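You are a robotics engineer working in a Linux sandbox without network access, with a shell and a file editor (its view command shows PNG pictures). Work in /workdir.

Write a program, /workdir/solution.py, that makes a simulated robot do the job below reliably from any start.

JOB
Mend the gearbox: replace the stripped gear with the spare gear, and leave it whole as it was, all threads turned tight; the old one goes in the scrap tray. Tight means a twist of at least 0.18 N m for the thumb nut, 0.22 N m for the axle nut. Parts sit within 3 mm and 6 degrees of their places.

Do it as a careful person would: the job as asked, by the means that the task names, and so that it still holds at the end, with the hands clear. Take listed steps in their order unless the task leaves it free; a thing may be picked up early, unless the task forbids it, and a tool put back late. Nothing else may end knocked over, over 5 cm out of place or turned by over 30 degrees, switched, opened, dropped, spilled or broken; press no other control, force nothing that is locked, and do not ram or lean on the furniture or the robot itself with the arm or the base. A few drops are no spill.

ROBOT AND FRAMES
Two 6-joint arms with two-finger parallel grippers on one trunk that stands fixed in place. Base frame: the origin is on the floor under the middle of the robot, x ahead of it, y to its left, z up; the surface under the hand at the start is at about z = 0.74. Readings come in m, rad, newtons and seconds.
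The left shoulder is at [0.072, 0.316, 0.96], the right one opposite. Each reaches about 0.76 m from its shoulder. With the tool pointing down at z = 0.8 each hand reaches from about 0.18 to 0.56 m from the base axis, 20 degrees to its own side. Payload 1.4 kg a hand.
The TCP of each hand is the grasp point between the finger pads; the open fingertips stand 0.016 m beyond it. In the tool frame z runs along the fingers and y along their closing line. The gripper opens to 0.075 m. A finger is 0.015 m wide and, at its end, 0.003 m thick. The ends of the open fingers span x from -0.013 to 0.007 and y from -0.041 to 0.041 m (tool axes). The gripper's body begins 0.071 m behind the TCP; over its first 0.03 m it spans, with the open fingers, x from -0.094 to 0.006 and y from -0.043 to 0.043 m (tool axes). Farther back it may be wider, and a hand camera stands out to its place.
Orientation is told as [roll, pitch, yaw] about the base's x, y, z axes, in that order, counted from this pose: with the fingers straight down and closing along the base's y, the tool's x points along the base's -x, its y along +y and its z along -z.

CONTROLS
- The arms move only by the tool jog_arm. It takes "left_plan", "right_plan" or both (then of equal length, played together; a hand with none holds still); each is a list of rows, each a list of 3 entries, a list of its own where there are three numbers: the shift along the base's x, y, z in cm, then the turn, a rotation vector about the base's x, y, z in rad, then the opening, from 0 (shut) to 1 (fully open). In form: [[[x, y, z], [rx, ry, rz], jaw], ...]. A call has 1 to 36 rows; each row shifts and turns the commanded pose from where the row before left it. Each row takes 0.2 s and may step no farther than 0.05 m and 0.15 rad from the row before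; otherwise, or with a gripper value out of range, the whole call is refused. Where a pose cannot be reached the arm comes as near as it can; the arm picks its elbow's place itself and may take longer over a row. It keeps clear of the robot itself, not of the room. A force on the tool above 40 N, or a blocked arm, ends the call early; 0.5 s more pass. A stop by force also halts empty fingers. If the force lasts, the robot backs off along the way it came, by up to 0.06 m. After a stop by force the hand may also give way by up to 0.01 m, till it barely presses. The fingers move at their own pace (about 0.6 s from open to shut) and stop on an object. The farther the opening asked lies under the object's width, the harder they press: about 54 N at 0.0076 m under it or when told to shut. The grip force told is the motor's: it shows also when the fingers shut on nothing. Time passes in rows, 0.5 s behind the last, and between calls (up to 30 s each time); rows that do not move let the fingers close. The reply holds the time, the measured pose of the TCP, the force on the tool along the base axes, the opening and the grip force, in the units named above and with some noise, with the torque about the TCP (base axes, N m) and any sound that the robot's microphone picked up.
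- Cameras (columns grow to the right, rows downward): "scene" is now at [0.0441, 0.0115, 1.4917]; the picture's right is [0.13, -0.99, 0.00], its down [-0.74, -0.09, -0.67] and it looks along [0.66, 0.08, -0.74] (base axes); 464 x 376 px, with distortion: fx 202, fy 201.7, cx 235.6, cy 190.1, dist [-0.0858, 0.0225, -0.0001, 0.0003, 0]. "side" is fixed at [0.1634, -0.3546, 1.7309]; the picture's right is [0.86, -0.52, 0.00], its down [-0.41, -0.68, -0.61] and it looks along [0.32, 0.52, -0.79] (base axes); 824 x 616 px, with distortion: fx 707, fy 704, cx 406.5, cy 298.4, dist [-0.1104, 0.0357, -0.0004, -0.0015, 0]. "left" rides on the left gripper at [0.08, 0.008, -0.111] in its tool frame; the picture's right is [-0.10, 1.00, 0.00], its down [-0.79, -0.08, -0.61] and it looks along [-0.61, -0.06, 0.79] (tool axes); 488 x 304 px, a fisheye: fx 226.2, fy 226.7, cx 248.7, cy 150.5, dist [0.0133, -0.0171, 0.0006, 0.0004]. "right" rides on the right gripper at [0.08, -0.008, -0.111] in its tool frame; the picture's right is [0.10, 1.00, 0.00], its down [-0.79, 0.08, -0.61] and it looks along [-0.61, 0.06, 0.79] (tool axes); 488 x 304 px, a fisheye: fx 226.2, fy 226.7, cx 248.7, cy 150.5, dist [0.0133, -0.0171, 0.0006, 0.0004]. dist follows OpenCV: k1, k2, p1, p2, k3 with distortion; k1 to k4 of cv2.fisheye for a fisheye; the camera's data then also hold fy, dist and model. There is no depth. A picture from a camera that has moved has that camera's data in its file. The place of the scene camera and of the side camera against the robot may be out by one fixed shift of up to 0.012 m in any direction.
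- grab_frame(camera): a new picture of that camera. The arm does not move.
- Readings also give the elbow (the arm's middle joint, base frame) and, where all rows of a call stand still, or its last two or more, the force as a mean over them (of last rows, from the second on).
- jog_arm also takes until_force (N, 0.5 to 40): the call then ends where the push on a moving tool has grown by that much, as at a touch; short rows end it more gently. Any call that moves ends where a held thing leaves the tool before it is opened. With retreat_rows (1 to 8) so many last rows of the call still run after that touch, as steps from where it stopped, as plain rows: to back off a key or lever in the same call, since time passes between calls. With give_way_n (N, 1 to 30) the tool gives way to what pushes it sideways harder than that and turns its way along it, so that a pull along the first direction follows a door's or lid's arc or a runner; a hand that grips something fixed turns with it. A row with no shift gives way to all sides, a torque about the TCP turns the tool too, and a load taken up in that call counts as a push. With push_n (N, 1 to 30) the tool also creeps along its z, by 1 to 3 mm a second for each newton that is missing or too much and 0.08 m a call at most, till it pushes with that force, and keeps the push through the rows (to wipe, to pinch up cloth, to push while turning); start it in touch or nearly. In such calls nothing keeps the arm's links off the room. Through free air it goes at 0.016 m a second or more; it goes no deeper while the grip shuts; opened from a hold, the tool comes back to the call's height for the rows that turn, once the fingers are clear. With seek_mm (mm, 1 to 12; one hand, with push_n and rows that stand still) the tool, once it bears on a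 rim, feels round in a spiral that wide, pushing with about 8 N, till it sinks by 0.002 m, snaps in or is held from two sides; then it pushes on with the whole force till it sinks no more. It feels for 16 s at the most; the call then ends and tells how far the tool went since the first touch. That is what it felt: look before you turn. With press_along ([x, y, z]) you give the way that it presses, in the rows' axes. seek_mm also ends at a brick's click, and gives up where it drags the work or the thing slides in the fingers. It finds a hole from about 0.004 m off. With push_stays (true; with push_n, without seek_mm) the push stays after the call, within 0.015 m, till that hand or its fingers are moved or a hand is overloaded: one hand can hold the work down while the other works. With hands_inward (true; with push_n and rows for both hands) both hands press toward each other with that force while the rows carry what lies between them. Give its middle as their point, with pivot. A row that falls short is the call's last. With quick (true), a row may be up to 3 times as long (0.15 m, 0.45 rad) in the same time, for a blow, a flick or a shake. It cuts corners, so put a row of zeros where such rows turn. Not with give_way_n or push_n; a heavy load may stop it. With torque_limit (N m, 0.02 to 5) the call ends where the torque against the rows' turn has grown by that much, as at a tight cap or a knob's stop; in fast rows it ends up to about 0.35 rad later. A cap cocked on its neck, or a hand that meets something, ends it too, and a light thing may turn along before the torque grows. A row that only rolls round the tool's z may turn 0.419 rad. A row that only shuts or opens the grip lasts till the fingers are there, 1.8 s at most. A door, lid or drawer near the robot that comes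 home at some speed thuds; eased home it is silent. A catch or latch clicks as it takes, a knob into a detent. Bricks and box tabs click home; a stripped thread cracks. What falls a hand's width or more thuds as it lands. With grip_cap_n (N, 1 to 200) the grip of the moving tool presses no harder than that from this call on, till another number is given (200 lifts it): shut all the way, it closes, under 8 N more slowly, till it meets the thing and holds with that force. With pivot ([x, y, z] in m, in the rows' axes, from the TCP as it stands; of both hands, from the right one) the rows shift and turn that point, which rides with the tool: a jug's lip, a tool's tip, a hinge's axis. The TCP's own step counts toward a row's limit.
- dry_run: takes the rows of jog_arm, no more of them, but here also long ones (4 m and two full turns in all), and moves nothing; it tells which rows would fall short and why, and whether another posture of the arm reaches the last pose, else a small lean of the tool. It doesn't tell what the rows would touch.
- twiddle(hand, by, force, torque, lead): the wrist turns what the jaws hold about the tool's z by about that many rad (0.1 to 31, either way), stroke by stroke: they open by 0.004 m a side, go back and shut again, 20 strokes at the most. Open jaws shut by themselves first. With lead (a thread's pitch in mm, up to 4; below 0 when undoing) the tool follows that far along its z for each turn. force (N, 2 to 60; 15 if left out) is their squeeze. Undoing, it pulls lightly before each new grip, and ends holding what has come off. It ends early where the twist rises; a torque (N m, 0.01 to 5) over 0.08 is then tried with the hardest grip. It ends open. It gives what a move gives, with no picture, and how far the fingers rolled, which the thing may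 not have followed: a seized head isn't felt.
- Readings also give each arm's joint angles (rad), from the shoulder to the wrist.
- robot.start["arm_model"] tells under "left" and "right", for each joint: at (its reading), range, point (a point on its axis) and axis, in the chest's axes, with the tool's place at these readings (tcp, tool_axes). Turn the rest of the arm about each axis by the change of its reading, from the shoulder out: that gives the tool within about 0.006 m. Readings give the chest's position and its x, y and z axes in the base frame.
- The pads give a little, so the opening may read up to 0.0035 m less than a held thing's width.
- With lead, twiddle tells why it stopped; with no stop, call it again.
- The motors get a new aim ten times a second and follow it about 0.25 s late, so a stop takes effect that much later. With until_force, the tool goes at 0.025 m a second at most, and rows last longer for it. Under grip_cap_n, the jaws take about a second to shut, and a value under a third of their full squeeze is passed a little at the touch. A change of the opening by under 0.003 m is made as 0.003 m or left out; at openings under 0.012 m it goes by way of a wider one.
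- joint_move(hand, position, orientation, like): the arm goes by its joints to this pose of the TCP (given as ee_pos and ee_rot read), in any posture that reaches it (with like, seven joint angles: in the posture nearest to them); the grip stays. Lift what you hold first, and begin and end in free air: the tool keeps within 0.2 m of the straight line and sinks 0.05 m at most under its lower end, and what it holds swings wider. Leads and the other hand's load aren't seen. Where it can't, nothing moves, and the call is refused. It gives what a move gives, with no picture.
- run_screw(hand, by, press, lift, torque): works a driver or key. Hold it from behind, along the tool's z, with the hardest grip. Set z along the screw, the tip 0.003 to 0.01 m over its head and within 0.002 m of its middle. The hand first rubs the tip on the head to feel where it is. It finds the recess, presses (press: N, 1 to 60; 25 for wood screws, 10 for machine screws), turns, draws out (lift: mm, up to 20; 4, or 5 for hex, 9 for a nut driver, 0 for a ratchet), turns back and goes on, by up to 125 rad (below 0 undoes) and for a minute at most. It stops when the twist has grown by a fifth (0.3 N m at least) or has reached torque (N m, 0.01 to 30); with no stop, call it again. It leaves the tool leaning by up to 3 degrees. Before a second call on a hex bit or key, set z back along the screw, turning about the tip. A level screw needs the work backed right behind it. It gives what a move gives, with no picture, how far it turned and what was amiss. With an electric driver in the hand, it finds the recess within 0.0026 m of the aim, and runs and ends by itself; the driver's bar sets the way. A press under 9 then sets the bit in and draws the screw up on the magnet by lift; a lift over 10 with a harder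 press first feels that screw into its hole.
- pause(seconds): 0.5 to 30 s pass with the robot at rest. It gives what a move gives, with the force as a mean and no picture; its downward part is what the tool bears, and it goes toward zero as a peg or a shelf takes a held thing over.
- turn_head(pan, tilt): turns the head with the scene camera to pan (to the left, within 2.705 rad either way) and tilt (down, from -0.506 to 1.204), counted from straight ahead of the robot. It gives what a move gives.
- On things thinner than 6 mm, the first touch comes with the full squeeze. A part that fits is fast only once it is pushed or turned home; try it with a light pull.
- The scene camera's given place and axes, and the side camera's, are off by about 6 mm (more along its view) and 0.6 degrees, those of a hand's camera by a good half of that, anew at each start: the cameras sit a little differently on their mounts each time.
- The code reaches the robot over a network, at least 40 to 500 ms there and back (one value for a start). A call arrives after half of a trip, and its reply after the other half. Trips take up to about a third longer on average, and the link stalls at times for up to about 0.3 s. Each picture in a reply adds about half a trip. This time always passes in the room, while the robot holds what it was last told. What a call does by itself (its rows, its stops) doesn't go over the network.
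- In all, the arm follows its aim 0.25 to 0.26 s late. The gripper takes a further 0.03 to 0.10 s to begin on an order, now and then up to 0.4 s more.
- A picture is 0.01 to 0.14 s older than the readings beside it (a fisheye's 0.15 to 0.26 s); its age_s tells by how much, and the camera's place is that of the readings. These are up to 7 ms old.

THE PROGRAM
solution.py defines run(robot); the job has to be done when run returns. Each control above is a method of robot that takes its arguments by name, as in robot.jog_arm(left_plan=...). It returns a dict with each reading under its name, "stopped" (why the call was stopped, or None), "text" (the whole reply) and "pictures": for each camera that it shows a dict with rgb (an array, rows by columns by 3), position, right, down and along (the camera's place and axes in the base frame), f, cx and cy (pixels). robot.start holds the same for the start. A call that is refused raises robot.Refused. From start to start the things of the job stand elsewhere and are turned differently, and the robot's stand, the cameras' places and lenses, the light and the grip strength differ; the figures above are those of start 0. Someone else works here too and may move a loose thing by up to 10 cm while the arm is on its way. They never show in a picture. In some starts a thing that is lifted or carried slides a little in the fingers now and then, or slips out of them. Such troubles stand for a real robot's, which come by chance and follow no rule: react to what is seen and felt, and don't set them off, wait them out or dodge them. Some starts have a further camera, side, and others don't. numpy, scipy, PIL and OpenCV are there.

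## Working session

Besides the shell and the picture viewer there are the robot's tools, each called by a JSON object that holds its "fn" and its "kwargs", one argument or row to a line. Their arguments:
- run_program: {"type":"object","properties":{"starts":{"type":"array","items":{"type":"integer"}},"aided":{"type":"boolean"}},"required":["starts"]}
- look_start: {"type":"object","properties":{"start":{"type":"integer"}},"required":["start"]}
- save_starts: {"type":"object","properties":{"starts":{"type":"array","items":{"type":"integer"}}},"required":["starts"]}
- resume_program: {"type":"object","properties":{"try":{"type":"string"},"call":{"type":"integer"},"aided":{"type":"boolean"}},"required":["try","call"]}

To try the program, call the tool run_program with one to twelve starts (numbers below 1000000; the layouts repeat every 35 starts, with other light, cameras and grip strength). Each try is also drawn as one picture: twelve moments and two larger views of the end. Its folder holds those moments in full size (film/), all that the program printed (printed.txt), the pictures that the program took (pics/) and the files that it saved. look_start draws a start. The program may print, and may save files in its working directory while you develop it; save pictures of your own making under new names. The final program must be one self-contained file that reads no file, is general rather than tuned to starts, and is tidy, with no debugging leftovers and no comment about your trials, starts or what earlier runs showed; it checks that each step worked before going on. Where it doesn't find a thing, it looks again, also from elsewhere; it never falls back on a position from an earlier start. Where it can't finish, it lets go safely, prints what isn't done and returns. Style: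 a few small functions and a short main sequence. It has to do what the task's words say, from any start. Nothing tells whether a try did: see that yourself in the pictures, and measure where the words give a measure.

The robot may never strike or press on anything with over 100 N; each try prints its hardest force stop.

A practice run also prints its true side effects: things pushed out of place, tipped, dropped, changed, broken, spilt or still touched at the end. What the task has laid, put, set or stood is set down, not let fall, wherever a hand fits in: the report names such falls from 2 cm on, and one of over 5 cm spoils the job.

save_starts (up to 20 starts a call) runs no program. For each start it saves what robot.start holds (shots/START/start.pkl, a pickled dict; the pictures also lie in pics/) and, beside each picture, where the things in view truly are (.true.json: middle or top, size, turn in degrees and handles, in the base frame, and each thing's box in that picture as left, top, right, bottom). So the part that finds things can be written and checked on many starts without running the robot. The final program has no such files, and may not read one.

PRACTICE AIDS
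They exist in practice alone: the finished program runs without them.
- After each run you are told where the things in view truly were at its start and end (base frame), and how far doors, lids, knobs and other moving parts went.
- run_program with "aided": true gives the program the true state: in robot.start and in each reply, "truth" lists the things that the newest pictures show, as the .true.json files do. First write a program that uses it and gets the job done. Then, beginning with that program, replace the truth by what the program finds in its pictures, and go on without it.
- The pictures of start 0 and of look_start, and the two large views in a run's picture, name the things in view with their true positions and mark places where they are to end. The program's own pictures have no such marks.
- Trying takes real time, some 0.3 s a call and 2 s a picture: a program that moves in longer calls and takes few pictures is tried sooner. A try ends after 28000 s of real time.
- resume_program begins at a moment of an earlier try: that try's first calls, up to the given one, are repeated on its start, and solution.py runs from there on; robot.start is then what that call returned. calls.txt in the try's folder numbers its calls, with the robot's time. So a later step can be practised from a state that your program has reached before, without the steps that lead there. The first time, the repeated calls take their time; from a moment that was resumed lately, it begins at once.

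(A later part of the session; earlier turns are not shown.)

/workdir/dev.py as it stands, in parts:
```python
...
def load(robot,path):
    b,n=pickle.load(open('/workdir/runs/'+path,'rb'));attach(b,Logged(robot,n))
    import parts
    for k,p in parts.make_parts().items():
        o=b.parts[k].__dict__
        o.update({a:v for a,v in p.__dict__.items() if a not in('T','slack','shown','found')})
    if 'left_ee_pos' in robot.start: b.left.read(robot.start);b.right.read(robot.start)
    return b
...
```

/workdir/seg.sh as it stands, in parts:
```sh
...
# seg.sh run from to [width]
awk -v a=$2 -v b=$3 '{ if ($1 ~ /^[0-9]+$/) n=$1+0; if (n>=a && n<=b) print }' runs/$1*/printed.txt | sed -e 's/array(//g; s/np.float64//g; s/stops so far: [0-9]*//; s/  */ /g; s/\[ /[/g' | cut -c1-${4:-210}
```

```bash
cd /workdir; for s in 35 36 39 41 44 60; do echo == $s; awk '/>> put_on/{exit} /stroke yaw/{l[n++]=$0} />> lift_off|Trying/{for(i=(n>5?n-5:0);i<n;i++)print l[i]; if(n)print "--"; n=0}' runs/026_start$s/printed.txt | sed -e 's/array(//g; s/np.float64//g; s/stops so far: [0-9]*//; s/  */ /g; s/\[ /[/g' | cut -c1-150; done
```

```text
== 35
163 stroke yaw -51 rise 2.5 h 6.7 nut [2.5 3.9 21.3] F [-6.1 0. -14.7] Mz -0.06 w 37.5 [(898.0, 62.0)]
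167 stroke yaw -52 rise 2.5 h 6.9 nut [-0.4 3.7 22.3] F [-7.4 0.1 -15.5] Mz -0.07 w 37.2 [(898.0, 119.0)]
171 stroke yaw -52 rise 2.0 h 7.1 nut [1.3 4.1 21.8] F [-1.6 0.5 -11.5] Mz -0.09 w 36.6 [(898.0, 178.0)]
175 stroke yaw -51 rise 2.7 h 7.3 nut [1. 3.6 20.5] F [-6.5 0.9 -13.4] Mz -0.04 w 37.8 [(898.0, -123.0)]
179 stroke yaw -52 rise 14.1 h 7.5 nut [3.4 -0.5 33.6] F [3.3 0.4 -0.3] Mz -0.03 w 36.6 [(911.0, -66.0)]
--
== 36
68 stroke yaw 113 rise 1.2 h 3.9 nut [-6.3 -0.2 19. ] F [-1.6 0.1 -1.2] Mz -0.09 w 36.3 [(896.0, 169.0)]
74 stroke yaw 114 rise 1.4 h 4.7 nut [-3.8 -0.5 20.8] F [0.4 -0.5 -0.3] Mz -0.06 w 37.2 [(897.0, 32.0)]
80 stroke yaw 114 rise 1.5 h 5.5 nut [-6. -0.5 20.2] F [1.5 0.9 0.2] Mz -0.10 w 37.6 [(897.0, -104.0)]
86 stroke yaw 114 rise 2.8 h 6.2 nut [-3.2 -2.4 21.5] F [-2.1 -0.9 -11.8] Mz -0.09 w 37.4 [(898.0, 121.0)]
93 stroke yaw 115 rise 17.9 h 7.0 nut [-4.3 -1.9 35.6] F [-0.3 0.5 -2.3] Mz -0.03 w 36.3 [(914.0, -14.0)]
--
179 stroke yaw 100 rise 1.2 h 3.3 nut [-1.8 0.7 21. ] F [4.4 0.2 -0.6] Mz -0.05 w 25.3 [(825.0, -137.0)]
183 stroke yaw 99 rise 1.4 h 3.9 nut [-1.5 0.8 20.6] F [2.8 0.5 -0.9] Mz -0.03 w 25.5 [(826.0, 63.0)]
187 stroke yaw 99 rise 0.7 h 4.4 nut [-1.9 -0.1 18.9] F [1.4 0.6 -0.9] Mz -0.07 w 26.0 [(826.0, -99.0)]
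194 stroke yaw 100 rise 2.8 h 5.0 nut [0.4 -0.8 23.5] F [1.2 -0.3 -11.3] Mz -0.09 w 25.3 [(827.0, 101.0)]
199 stroke yaw 100 rise 16.1 h 5.6 nut [0.7 -3.3 38.8] F [0.4 0.1 -2.7] Mz -0.05 w 25.5 [(843.0, -57.0)]
--
309 stroke yaw 115 rise 2.5 h 5.1 nut [-0.5 1.3 22.3] F [0.5 0.2 -8.7] Mz -0.05 w 25.7 [(827.0, 10.0)]
313 stroke yaw 115 rise 1.8 h 5.3 nut [-0.1 1.5 22.4] F [0.4 0. -8.7] Mz -0.04 w 25.3 [(827.0, 89.0)]
317 stroke yaw 115 rise 2.3 h 5.6 nut [-0.9 0.8 22.5] F [1.7 1. -10.7] Mz -0.09 w 25.5 [(827.0, 170.0)]
322 stroke yaw 115 rise 2.0 h 5.8 nut [-1. 1. 23.8] F [1.3 -1.2 -11.8] Mz -0.08 w 26.0 [(827.0, -110.0)]
326 stroke yaw 115 rise 17.0 h 6.0 nut [0.6 -4.1 36.7] F [-0.7 0.7 -3.4] Mz -0.01 w 25.5 [(843.0, -30.0)]
--
== 39
165 stroke yaw 115 rise -0.6 h 6.7 nut [-2.3 -0.4 19.3] F [-3.6 0.9 -15.7] Mz -0.08 w 36.0 [(898.0, 60.0)]
169 stroke yaw 115 rise -0.5 h 6.9 nut [-0.2 -0.6 17.2] F [-2.1 -0.4 -15.1] Mz -0.09 w 37.5 [(898.0, 120.0)]
173 stroke yaw 115 rise -1.1 h 7.1 nut [0.1 -0.7 18.2] F [-2. -0.2 -12.5] Mz -0.09 w 37.5 [(898.0, 180.0)]
177 stroke yaw 115 rise -0.8 h 7.3 nut [-0.9 -0.8 17.9] F [-3.9 -0.4 -14.4] Mz -0.09 w 36.3 [(899.0, -120.0)]
181 stroke yaw 115 rise 17.4 h 7.5 nut [0.1 -2.4 37.4] F [0.2 0.7 -1.2] Mz 0.00 w 37.5 [(917.0, -61.0)]
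--
== 41
67 stroke yaw 108 rise 3.1 h 3.9 nut [-2.9 -5.7 21.8] F [-1.1 0.9 0.2] Mz -0.07 w 36.7 [(896.0, 167.0)]
73 stroke yaw 108 rise 3.1 h 4.7 nut [-4.3 -5.6 21.5] F [-1.5 0.9 -0.8] Mz -0.08 w 37.4 [(897.0, 30.0)]
79 stroke yaw 109 rise 2.8 h 5.5 nut [-3. -5.7 21.5] F [-0.3 1. 0.3] Mz -0.07 w 37.8 [(897.0, -106.0)]
85 stroke yaw 110 rise 4.2 h 6.2 nut [-0.8 -7.4 23.4] F [-2. -0.4 -13.8] Mz -0.08 w 37.1 [(898.0, 120.0)]
91 stroke yaw 110 rise 19.7 h 7.0 nut [-4.8 -1.5 39.8] F [0.2 1. -2. ] Mz -0.06 w 36.0 [(916.0, -15.0)]
--
163 stroke yaw 93 rise 2.4 h 3.8 nut [0.4 -4.3 21.8] F [-1.1 -0.5 0.6] Mz -0.05 w 25.9 [(826.0, 15.0)]
168 stroke yaw 94 rise 2.4 h 4.3 nut [0.7 -3.9 21.4] F [-0.5 0.4 1. ] Mz -0.03 w 25.2 [(826.0, -149.0)]
173 stroke yaw 95 rise 3.3 h 4.9 nut [-0.2 -6.6 23.5] F [-2.7 0.2 -11.4] Mz -0.02 w 25.9 [(827.0, 44.0)]
178 stroke yaw 95 rise 3.4 h 5.4 nut [0.9 -5. 23.5] F [1. -0.2 -10. ] Mz -0.05 w 25.6 [(827.0, -121.0)]
183 stroke yaw 95 rise 18.5 h 6.0 nut [-2.4 0. 37.2] F [1.6 0.2 -2.5] Mz -0.02 w 25.6 [(844.0, 74.0)]
--
288 stroke yaw 114 rise 1.8 h 5.1 nut [-2.4 -1.2 22.4] F [0.4 -1.2 -11.3] Mz -0.05 w 25.6 [(827.0, 3.0)]
292 stroke yaw 114 rise 1.4 h 5.3 nut [-2. -0.8 21.6] F [0. -0.7 -11. ] Mz -0.04 w 25.2 [(827.0, 83.0)]
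296 stroke yaw 114 rise 1.9 h 5.6 nut [-2.1 -1.1 21.5] F [1.5 -1.1 -11.5] Mz -0.03 w 25.9 [(827.0, 162.0)]
300 stroke yaw 114 rise 1.9 h 5.8 nut [-3. -1.1 22.3] F [0.6 0.2 -10. ] Mz -0.07 w 25.6 [(827.0, -119.0)]
304 stroke yaw 114 rise 17.1 h 6.0 nut [-1.9 -1.3 37.3] F [0. -0.8 -2. ] Mz -0.02 w 25.6 [(844.0, -39.0)]
--
== 44
184 stroke yaw 35 rise 1.4 h 7.7 nut [0.5 -0.8 19.2] F [-1.8 1.6 0.9] Mz 0.06 w 0.0 stopped in row 2 (left hand): the held thing left the tool; the co
189 stroke yaw 93 rise -0.8 h 7.7 nut [-0.3 -0.5 15.3] F [-4. 1.2 -7. ] Mz -0.36 w 7.1 []
194 stroke yaw 93 rise -0.6 h 7.7 nut [-2.3 1.3 16.9] F [-4.9 0.8 -1.2] Mz -0.38 w 7.1 []
198 stroke yaw 93 rise -2.7 h 7.7 nut [-2.4 0.6 15.5] F [-4.1 1.5 -7.5] Mz -0.41 w 7.1 []
202 stroke yaw 96 rise 9.3 h 7.7 nut [-0.4 -2.2 29.1] F [-3.7 0.6 -1.4] Mz -0.02 w 0.0 []
--
== 60
67 stroke yaw 114 rise -0.6 h 3.8 nut [0.8 -4.7 18.3] F [-2. 1.8 0.2] Mz -0.03 w 37.1 [(896.0, 137.0)]
73 stroke yaw 114 rise -0.6 h 4.6 nut [-1.4 -4.8 19.2] F [-1.4 1.7 0.2] Mz -0.09 w 37.1 [(896.0, -6.0)]
79 stroke yaw 114 rise -0.4 h 5.3 nut [0.3 -4.8 18.7] F [-2.9 1.5 0. ] Mz -0.08 w 37.4 [(897.0, -147.0)]
85 stroke yaw 115 rise 0.9 h 6.1 nut [0.5 -6.7 19.2] F [-5.5 -1.2 -12.8] Mz -0.08 w 37.7 [(898.0, 72.0)]
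91 stroke yaw 115 rise 20.3 h 6.9 nut [-2.5 -3.6 39.2] F [0.3 0.4 -2.6] Mz 0.04 w 37.8 [(920.0, -67.0)]
--
162 stroke yaw 99 rise -0.2 h 3.3 nut [3.5 -4.2 22.3] F [0.6 1. -0.8] Mz -0.05 w 25.4 [(825.0, -142.0)]
166 stroke yaw 99 rise -0.4 h 3.9 nut [2.8 -3.7 19.4] F [0.6 0.7 0.7] Mz -0.03 w 25.7 [(826.0, 57.0)]
170 stroke yaw 99 rise -0.3 h 4.4 nut [2.1 -3.9 19.7] F [1.9 1. 0.2] Mz -0.06 w 25.6 [(826.0, -104.0)]
175 stroke yaw 100 rise 1.5 h 5.0 nut [3.1 -5.6 21.6] F [-1.9 -0.3 -10.7] Mz -0.04 w 25.5 [(827.0, 98.0)]
180 stroke yaw 100 rise 17.9 h 5.6 nut [0.7 -2.2 37.5] F [0.1 0.9 -1.9] Mz -0.03 w 25.7 [(846.0, -63.0)]
--
287 stroke yaw 115 rise 4.8 h 5.1 nut [-0.4 -0.2 25.5] F [1.1 -2.3 -11. ] Mz -0.06 w 25.7 [(827.0, 3.0)]
291 stroke yaw 115 rise 4.4 h 5.3 nut [1.5 -0.3 23.8] F [0.2 -1.6 -11.1] Mz -0.08 w 25.4 [(827.0, 82.0)]
295 stroke yaw 115 rise 4.8 h 5.6 nut [0.4 -0.4 25. ] F [0.5 -2.6 -11.5] Mz -0.05 w 25.7 [(827.0, 161.0)]
299 stroke yaw 115 rise 5.2 h 5.8 nut [-0.8 -0.3 25.5] F [1.3 -1.2 -11.1] Mz -0.03 w 25.5 [(827.0, -120.0)]
303 stroke yaw 115 rise 15.6 h 6.0 nut [2.1 -1.2 34.6] F [1.3 0.4 -3.3] Mz -0.06 w 25.4 [(840.0, -40.0)]
--
```

```bash
cd /workdir; sed -n '587,700p' runs/026_start36/printed.txt | grep -v 'fit l\|nudge' | sed -e 's/array(//g; s/np.float64//g; s/stops so far: [0-9]*//; s/  */ /g; s/\[ /[/g' | cut -c1-200 | head -70
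```

```text
>> put_on near thumb nut
>> fetch near thumb nut
664 t1655 move l tcp [-23.1 -189.8 54.3] yaw -21 miss [-6.4 0.7 -0.7] F [-3.8 1.1 0.9] w 41.4 
>> sight near thumb nut
<< sight True 
667 t1659 move l tcp [-16.2 -189.7 20.7] yaw -21 miss [1. -0.7 0.7] F [0.5 0.2 1.4] w 41.4 
668 t1661 grip 0 w 25.3 tcp [-16.5 -189.4 20.2] yaw -21 
669 t1663 move l at [436.1 161.5 762.5] miss [-3.4 1. -2.5] F [-1. -0.1 -2.3] w 25.3 
>> stroke_span near thumb nut
<< stroke_span ((-1.7427645893958772), (1.7478939145927819)) 
>> lower_onto
670 t1669 move l off [1.2 0.3 25.1 5.7 -3.1 -2793.5] miss [1.1 0.3 -0.9] F [3.7 -0.5 -1. ] w 25.3 
 hold near thumb nut 33/0.79 [2.5 -0. 19.1] [6.1 10.4] at [456.3 233.3 840.5] -160 [([457., 398., 821.]), -36.0, 0), ([457., 234., 846.]), -55.0, 1)]
673 t1673 move l off [1.1 0.4 13. 2.2 0.9 -2786.1] miss [1. 0.3 -1. ] F [0.3 -0.6 2.2] w 25.3 
677 t1678 move l off [1.6 0.1 12.5 5.3 -15.1 -2790. ] miss [1.5 0.3 10.3] F [-1.5 -0.9 8.4] w 25.3 
678 t1680 move l off [-2.5 -0.5 16.9 -16.6 0.4 -2793.7] miss [-2.3 -0.4 -1.6] F [-0.5 -0.1 -2. ] w 25.3 
679 t1682 move l off [1. 0.6 16.1 -0. -3.8 -2790. ] miss [1. 0.7 0.6] F [0.7 1.3 0.5] w 25.3 
683 t1688 move l off [-1.4 -1.7 7.7 -14.6 -1.9 -2795.8] miss [-1.2 -1.7 5.5] F [0.4 1.3 10.3] w 25.5 
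684 stroke yaw -99 rise -0.3 h 6.2 nut [2.6 1.8 20. ] F [1.7 -0.1 0.2] Mz 0.02 w 25.3 [(827.0, 110.0)]
690 stroke yaw 89 rise 0.0 h 5.6 nut [1.5 -1.5 19.3] F [0.5 -0.3 3.8] Mz -0.03 w 25.7 | stopped in row 6 (left hand): the torque grew by the [(827.0, 98.0)]
695 stroke yaw -99 rise -0.8 h 5.6 nut [-3.2 2.1 20.4] F [0.3 0.7 0.8] Mz 0.09 w 25.3 [(826.0, -99.0)]
699 stroke yaw -84 rise -1.6 h 5.1 nut [-3.7 2.4 17.3] F [-0.3 1.4 0.8] Mz -0.08 w 25.7 | stopped in row 33 (left hand): the torque grew by th [(826.0, 75.0)]
703 stroke yaw -83 rise -1.9 h 4.6 nut [-5.3 3. 18.1] F [-2. 2.5 0. ] Mz -0.07 w 25.3 | stopped in row 33 (left hand): the torque grew by th [(825.0, -111.0)]
707 stroke yaw -91 rise -1.6 h 4.0 nut [-4.8 2.8 18.5] F [-0.4 0. 0.2] Mz -0.05 w 25.3 | stopped in row 33 (left hand): the torque grew by th [(825.0, 59.0)]
711 stroke yaw 65 rise -1.1 h 3.5 nut [0.3 -2.2 18.6] F [-0.4 1.6 3.6] Mz -0.04 w 25.7 | stopped in row 10 (left hand): the torque grew by th [(825.0, 24.0)]
715 stroke yaw -89 rise -1.9 h 3.4 nut [-4.9 3. 18.2] F [-0.3 2.1 0.3] Mz -0.05 w 26.0 | stopped in row 34 (left hand): the torque grew by th [(824.0, -163.0)]
>> tighten near thumb nut
719 t1827 grip 0 w 25.5 tcp [-0.6 -113. 96.2] yaw 100 
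<< tighten False 
728 stroke yaw -99 rise -1.0 h 2.9 nut [0.3 1.8 20.9] F [0.7 0.5 -0.3] Mz 0.05 w 25.3 [(824.0, -11.0)]
732 stroke yaw -93 rise -1.7 h 2.3 nut [-2.3 2.6 18.5] F [0.1 1. 0.7] Mz -0.06 w 25.5 | stopped in row 33 (left hand): the torque grew by th [(823.0, 152.0)]
>> tighten near thumb nut
736 t1877 grip 0 w 25.5 tcp [-0.9 -113.2 95.7] yaw 99 
<< tighten False 
744 stroke yaw 86 rise -1.1 h 1.8 nut [2.5 -1.3 19.4] F [-0.6 -0.5 3.2] Mz -0.09 w 25.7 | stopped in row 6 (left hand): the torque grew by the [(823.0, 127.0)]
>> tighten near thumb nut
748 t1892 grip 0 w 25.3 tcp [-0.1 -113.9 96.9] yaw 100 
<< tighten False 
756 stroke yaw 86 rise -1.0 h 1.8 nut [-1.2 -1.5 19.5] F [1. 0.3 3. ] Mz -0.08 w 25.7 | stopped in row 7 (left hand): the torque grew by the [(823.0, 104.0)]
>> tighten near thumb nut
761 t1909 grip 0 w 25.5 tcp [-0.2 -112.3 94.6] yaw 100 
<< tighten False 
770 stroke yaw -99 rise -1.2 h 1.7 nut [-1.6 2.1 19.9] F [0.4 -1.3 -0.4] Mz 0.04 w 25.5 [(822.0, -104.0)]
774 stroke yaw -99 rise -1.9 h 1.2 nut [-1. 2.4 17.2] F [-1.9 0.6 0.1] Mz -0.03 w 25.3 | stopped in row 35 (left hand): the torque grew by th [(822.0, 55.0)]
>> tighten near thumb nut
780 t1961 grip 0 w 25.7 tcp [-0.5 -113.8 95.6] yaw 100 
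<< tighten False 
788 stroke yaw 84 rise -0.9 h 0.6 nut [-0.2 -1.4 20.3] F [0.3 1.6 4.1] Mz -0.06 w 25.5 | stopped in row 6 (left hand): the torque grew by the [(822.0, 26.0)]
>> tighten near thumb nut
792 t1976 grip 0 w 25.7 tcp [-0.6 -114.6 93.7] yaw 100 
<< tighten False 
800 stroke yaw 87 rise -0.9 h 0.6 nut [0.7 -1.6 21.3] F [-0.3 1.1 4.7] Mz -0.06 w 25.5 | stopped in row 6 (left hand): the torque grew by the [(822.0, 3.0)]
>> tighten near thumb nut
804 t1991 grip 0 w 25.5 tcp [-0.6 -112.8 95. ] yaw 100 
<< tighten False 
812 stroke yaw 84 rise -1.0 h 0.5 nut [0.4 -1.3 20.6] F [0.7 0.4 3. ] Mz -0.05 w 25.7 | stopped in row 6 (left hand): the torque grew by the [(822.0, -25.0)]
>> tighten near thumb nut
816 t2006 grip 0 w 25.3 tcp [-0.6 -113.4 94.3] yaw 100 
<< tighten False 
824 t2015 move l tcp [-0.3 -111.5 93.2] yaw 100 miss [-0.6 1.4 -1.3] F [1.5 -0.4 0.1] w 41.4 
Trying again: the near thumb nut does not get tight.
>> free_hands
826 t2017 grip 56 w 56.3 tcp [0.5 -112.6 93. ] yaw 100 
827 t2020 move l tcp [-1.9 -112.8 121.5] yaw 100 miss [-2.4 -0.2 -1.5] F [0. 0.4 -1.6] w 56.3 
829 t2022 grip 75 w 75.0 tcp [-154.7 -650.3 213.3] yaw -0 
>> put_on near thumb nut
830 t2028 move l tcp [-37.4 -39. 198.2] yaw 0 miss [2.6 1. -1.8] F [2.8 -0.9 -0.4] w 75.0 
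>> height_on_pin near thumb nut
<< height_on_pin -0.0004928514330099221 
>> stroke_span near thumb nut
```

```bash
cd /workdir; for s in 36 41; do echo == $s; grep -B7 -A0 '<< tighten True' runs/026_start$s/printed.txt | grep 'stroke\|tighten'| sed -e 's/array(//g; s/np.float64//g; s/stops so far: [0-9]*//; s/  */ /g; s/\[ /[/g' | cut -c1-200; done; python3 - <<'E'
import pickle,numpy as np
for s in(36,41):
    log,_=pickle.load(open(f'/workdir/runs/026_start{s}/log.pkl','rb'));L=[pickle.loads(e) for e in log]
    for i,(n,name,k,r) in enumerate(L):
        if 'torque_limit' in k and r['stopped']:
            print(s,n,len(k['left_plan']),r['stopped'][:18],r['left_torque'],r['left_wrist_force'],'%.1f s'%(r['time_s']-[x[3]['time_s'] for x in L[:i] if 'time_s' in x[3]][-1]))
    print([r['text'] for n,name,k,r in L if 'torque_limit' in k and r['stopped']][-1][:400])
E
```

```text
== 36
648 stroke yaw 35 rise -1.1 h 0.4 nut [-2. -0.3 19.5] F [-4. -0.5 0.8] Mz 0.13 w 25.3 [(821.0, -21.0)]
652 stroke yaw 105 rise -0.4 h 0.2 nut [-1.7 -0.1 19. ] F [1.2 0.3 3.4] Mz -0.36 w 25.7 | stopped in row 7 (left hand): the torque grew by the [(821.0, -30.0)]
>> tighten far thumb nut
<< tighten True 
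1180 stroke yaw -99 rise -1.3 h 1.1 nut [-1.2 2.3 19.2] F [-0.3 1.5 -0.4] Mz 0.04 w 25.7 [(822.0, -78.0)]
1184 stroke yaw -14 rise -1.2 h 0.6 nut [-3.1 -1.6 18.5] F [-1. -0.8 1.1] Mz -0.24 w 25.3 | stopped in row 21 (left hand): the torque grew by th [(821.0, 167.0)]
>> tighten near thumb nut
<< tighten True 
<< tighten False 
1478 stroke yaw -1 rise -0.7 h 0.7 nut [-2.2 -2.1 19.6] F [-1.9 -0.4 -1. ] Mz -0.50 w 36.1 | stopped in row 22 (left hand): the torque grew by th [(891.0, 18.0)]
>> tighten axle nut
<< tighten True 
== 41
590 stroke yaw 36 rise -0.5 h 0.6 nut [0.5 -3.8 18. ] F [-2. 2.1 0.7] Mz 0.09 w 25.6 [(822.0, 15.0)]
594 stroke yaw 68 rise -0.5 h 0.3 nut [0.7 -1.8 21.1] F [-0.1 -1.2 -0.5] Mz -0.06 w 25.6 stopped in row 11 (left hand): the torque grew by the amount asked; th [(821.0, -30.0)]
>> tighten far thumb nut
<< tighten True 
685 stroke yaw -100 rise -2.2 h 1.2 nut [-1.1 -4.8 16.4] F [2.7 0.2 0.4] Mz 0.09 w 25.6 [(822.0, 14.0)]
689 stroke yaw -95 rise -3.2 h 0.7 nut [-0.4 -4.2 18.5] F [-1.4 -0.8 0.4] Mz -0.20 w 25.6 stopped in row 35 (left hand): the torque grew by the amount asked; th [(821.0, -179.0)]
>> tighten near thumb nut
<< tighten True 
838 stroke yaw -114 rise -2.3 h 1.3 nut [-3.7 -3.4 16.6] F [2.3 -0.2 -0.4] Mz 0.08 w 37.1 [(891.0, 40.0)]
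843 stroke yaw 19 rise -1.0 h 0.5 nut [4.2 -3.9 17.5] F [2. -0.4 0.5] Mz -0.38 w 37.4 stopped in row 19 (left hand): the torque grew by the amount asked; th [(891.0, -52.0)]
>> tighten axle nut
<< tighten True 
36 652 18 stopped in row 7 ( [0.11, -0.21, -0.36] [1.2, 0.3, 3.4] 2.6 s
36 690 35 stopped in row 6 ( [-0.06, -0.7, -0.03] [0.5, -0.3, 3.8] 2.0 s
36 699 36 stopped in row 33  [-0.02, -0.07, -0.08] [-0.3, 1.4, 0.8] 11.8 s
36 703 36 stopped in row 33  [0.04, 0.2, -0.07] [-2.0, 2.5, 0.0] 11.9 s
36 707 35 stopped in row 33  [0.02, 0.11, -0.05] [-0.4, 0.0, 0.2] 13.0 s
36 711 35 stopped in row 10  [-0.22, -0.66, -0.04] [-0.4, 1.6, 3.6] 3.5 s
36 715 35 stopped in row 34  [-0.04, 0.21, -0.05] [-0.3, 2.1, 0.3] 12.4 s
36 732 35 stopped in row 33  [-0.1, -0.02, -0.06] [0.1, 1.0, 0.7] 12.6 s
36 744 35 stopped in row 6 ( [-0.09, -0.65, -0.09] [-0.6, -0.5, 3.2] 2.5 s
36 756 36 stopped in row 7 ( [-0.06, -0.63, -0.08] [1.0, 0.3, 3.0] 2.7 s
36 774 35 stopped in row 35  [-0.22, -0.44, -0.03] [-1.9, 0.6, 0.1] 12.6 s
36 788 35 stopped in row 6 ( [-0.13, -0.61, -0.06] [0.3, 1.6, 4.1] 2.5 s
36 800 35 stopped in row 6 ( [-0.12, -0.62, -0.06] [-0.3, 1.1, 4.7] 2.5 s
36 812 35 stopped in row 6 ( [-0.09, -0.65, -0.05] [0.7, 0.4, 3.0] 2.5 s
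36 903 36 stopped in row 7 ( [-0.15, -0.55, -0.06] [2.0, 0.7, 3.7] 2.6 s
36 907 35 stopped in row 6 ( [-0.09, -0.69, -0.05] [0.1, 0.3, 3.7] 2.5 s
36 915 35 stopped in row 6 ( [-0.12, -0.65, -0.08] [-0.8, 0.6, 4.4] 2.6 s
36 919 35 stopped in row 8 ( [-0.13, -0.54, -0.05] [-1.0, 0.5, 0.3] 3.5 s
36 923 35 stopped in row 32  [-0.1, 0.18, -0.06] [-1.1, 1.5, 0.2] 12.1 s
36 931 35 stopped in row 33  [-0.1, -0.16, -0.08] [0.1, 0.6, 0.8] 13.0 s
36 935 35 stopped in row 35  [-0.06, -0.23, -0.06] [-0.7, -0.3, 0.8] 13.2 s
36 947 35 stopped in row 35  [-0.09, -0.47, -0.05] [-1.6, -0.1, 0.3] 12.7 s
36 959 35 stopped in row 10  [-0.25, -0.56, -0.02] [0.6, 2.5, 3.1] 4.0 s
36 976 35 stopped in row 10  [-0.16, -0.45, -0.09] [0.0, 0.5, 0.7] 4.4 s
36 993 35 stopped in row 6 ( [-0.08, -0.63, -0.05] [-1.5, -0.1, 3.3] 2.8 s
36 1007 36 stopped in row 7 ( [-0.03, -0.63, -0.06] [0.3, 0.9, 2.5] 2.3 s
36 1094 35 stopped in row 6 ( [-0.13, -0.69, -0.04] [-0.3, 1.5, 2.6] 2.0 s
36 1103 35 stopped in row 32  [-0.04, -0.01, -0.05] [-0.9, 1.7, 1.2] 11.9 s
36 1107 36 stopped in row 36  [-0.12, -0.51, -0.07] [-2.3, 0.4, 0.6] 14.2 s
36 1111 36 stopped in row 7 ( [-0.05, -0.68, -0.08] [-0.5, 0.6, 3.1] 2.6 s
36 1115 35 stopped in row 34  [-0.07, -0.06, -0.07] [-0.2, 0.0, 1.0] 12.3 s
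36 1119 35 stopped in row 32  [-0.05, 0.09, -0.08] [0.4, 1.1, 1.6] 12.8 s
36 1136 35 stopped in row 6 ( [-0.13, -0.59, -0.06] [0.0, 0.2, 3.9] 2.6 s
36 1153 35 stopped in row 9 ( [-0.19, -0.62, -0.06] [0.1, 2.5, 3.1] 3.5 s
36 1167 35 stopped in row 33  [-0.08, 0.12, -0.07] [0.3, 0.6, 1.3] 12.3 s
36 1184 35 stopped in row 21  [0.02, -0.05, -0.24] [-1.0, -0.8, 1.1] 7.8 s
36 1422 36 stopped in row 33  [-0.04, 0.06, -0.05] [-0.1, 1.6, 0.0] 11.2 s
36 1440 36 stopped in row 6 ( [0.17, -0.72, -0.06] [1.4, 0.0, 3.3] 2.5 s
36 1465 36 stopped in row 7 ( [0.12, -0.88, -0.09] [-1.3, 0.8, 2.3] 3.0 s
36 1478 36 stopped in row 22  [0.06, -0.17, -0.5] [-1.9, -0.4, -1.0] 7.0 s
time_s: 3675.5
left_ee_pos: [0.4565, 0.3507, 0.9018]
left_ee_rot: [-0.005, 0.009, -0.01]
left_wrist_force: [-1.9, -0.4, -1.0]
left_torque: [0.06, -0.17, -0.5]
left_width: 0.0361
left_gripper_force: 58.2
left_joint angles: [-0.115, 0.719, 0.0, 1.159, 1.272, 1.567, -0.126]
left_elbow: [0.2531, 0.3218, 1.158]
right_ee_pos: [0.2989, -0.2989, 0.952]
right_ee_rot: [0.0, 0.012, -0.022]
right_wrist_force:
41 517 17 stopped in row 9 ( [-0.13, -0.33, -0.05] [-0.9, 0.0, -0.3] 4.2 s
41 594 17 stopped in row 11  [0.03, -0.25, -0.06] [-0.1, -1.2, -0.5] 4.5 s
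41 689 36 stopped in row 35  [0.14, 0.35, -0.2] [-1.4, -0.8, 0.4] 9.2 s
41 766 36 stopped in row 6 ( [0.06, -1.17, -0.04] [-2.0, -0.4, 2.3] 2.3 s
41 770 36 stopped in row 7 ( [0.11, -0.72, -0.07] [-1.0, -0.6, 2.1] 2.8 s
41 817 36 stopped in row 6 ( [0.19, -0.76, -0.06] [-0.3, 0.6, 2.7] 2.4 s
41 843 36 stopped in row 19  [0.01, -0.08, -0.38] [2.0, -0.4, 0.5] 6.3 s
time_s: 2165.8
left_ee_pos: [0.4573, 0.2505, 0.8996]
left_ee_rot: [-0.028, 0.0, 0.271]
left_wrist_force: [2.0, -0.4, 0.5]
left_torque: [0.01, -0.08, -0.38]
left_width: 0.0374
left_gripper_force: 58.5
left_joint angles: [0.075, 0.689, 0.0, 1.216, 1.227, 1.545, 0.346]
left_elbow: [0.247, 0.286, 1.164]
right_ee_pos: [0.2951, -0.3021, 0.9479]
right_ee_rot: [-0.005, 0.03, -0.003]
right_wrist_force: [0.
```

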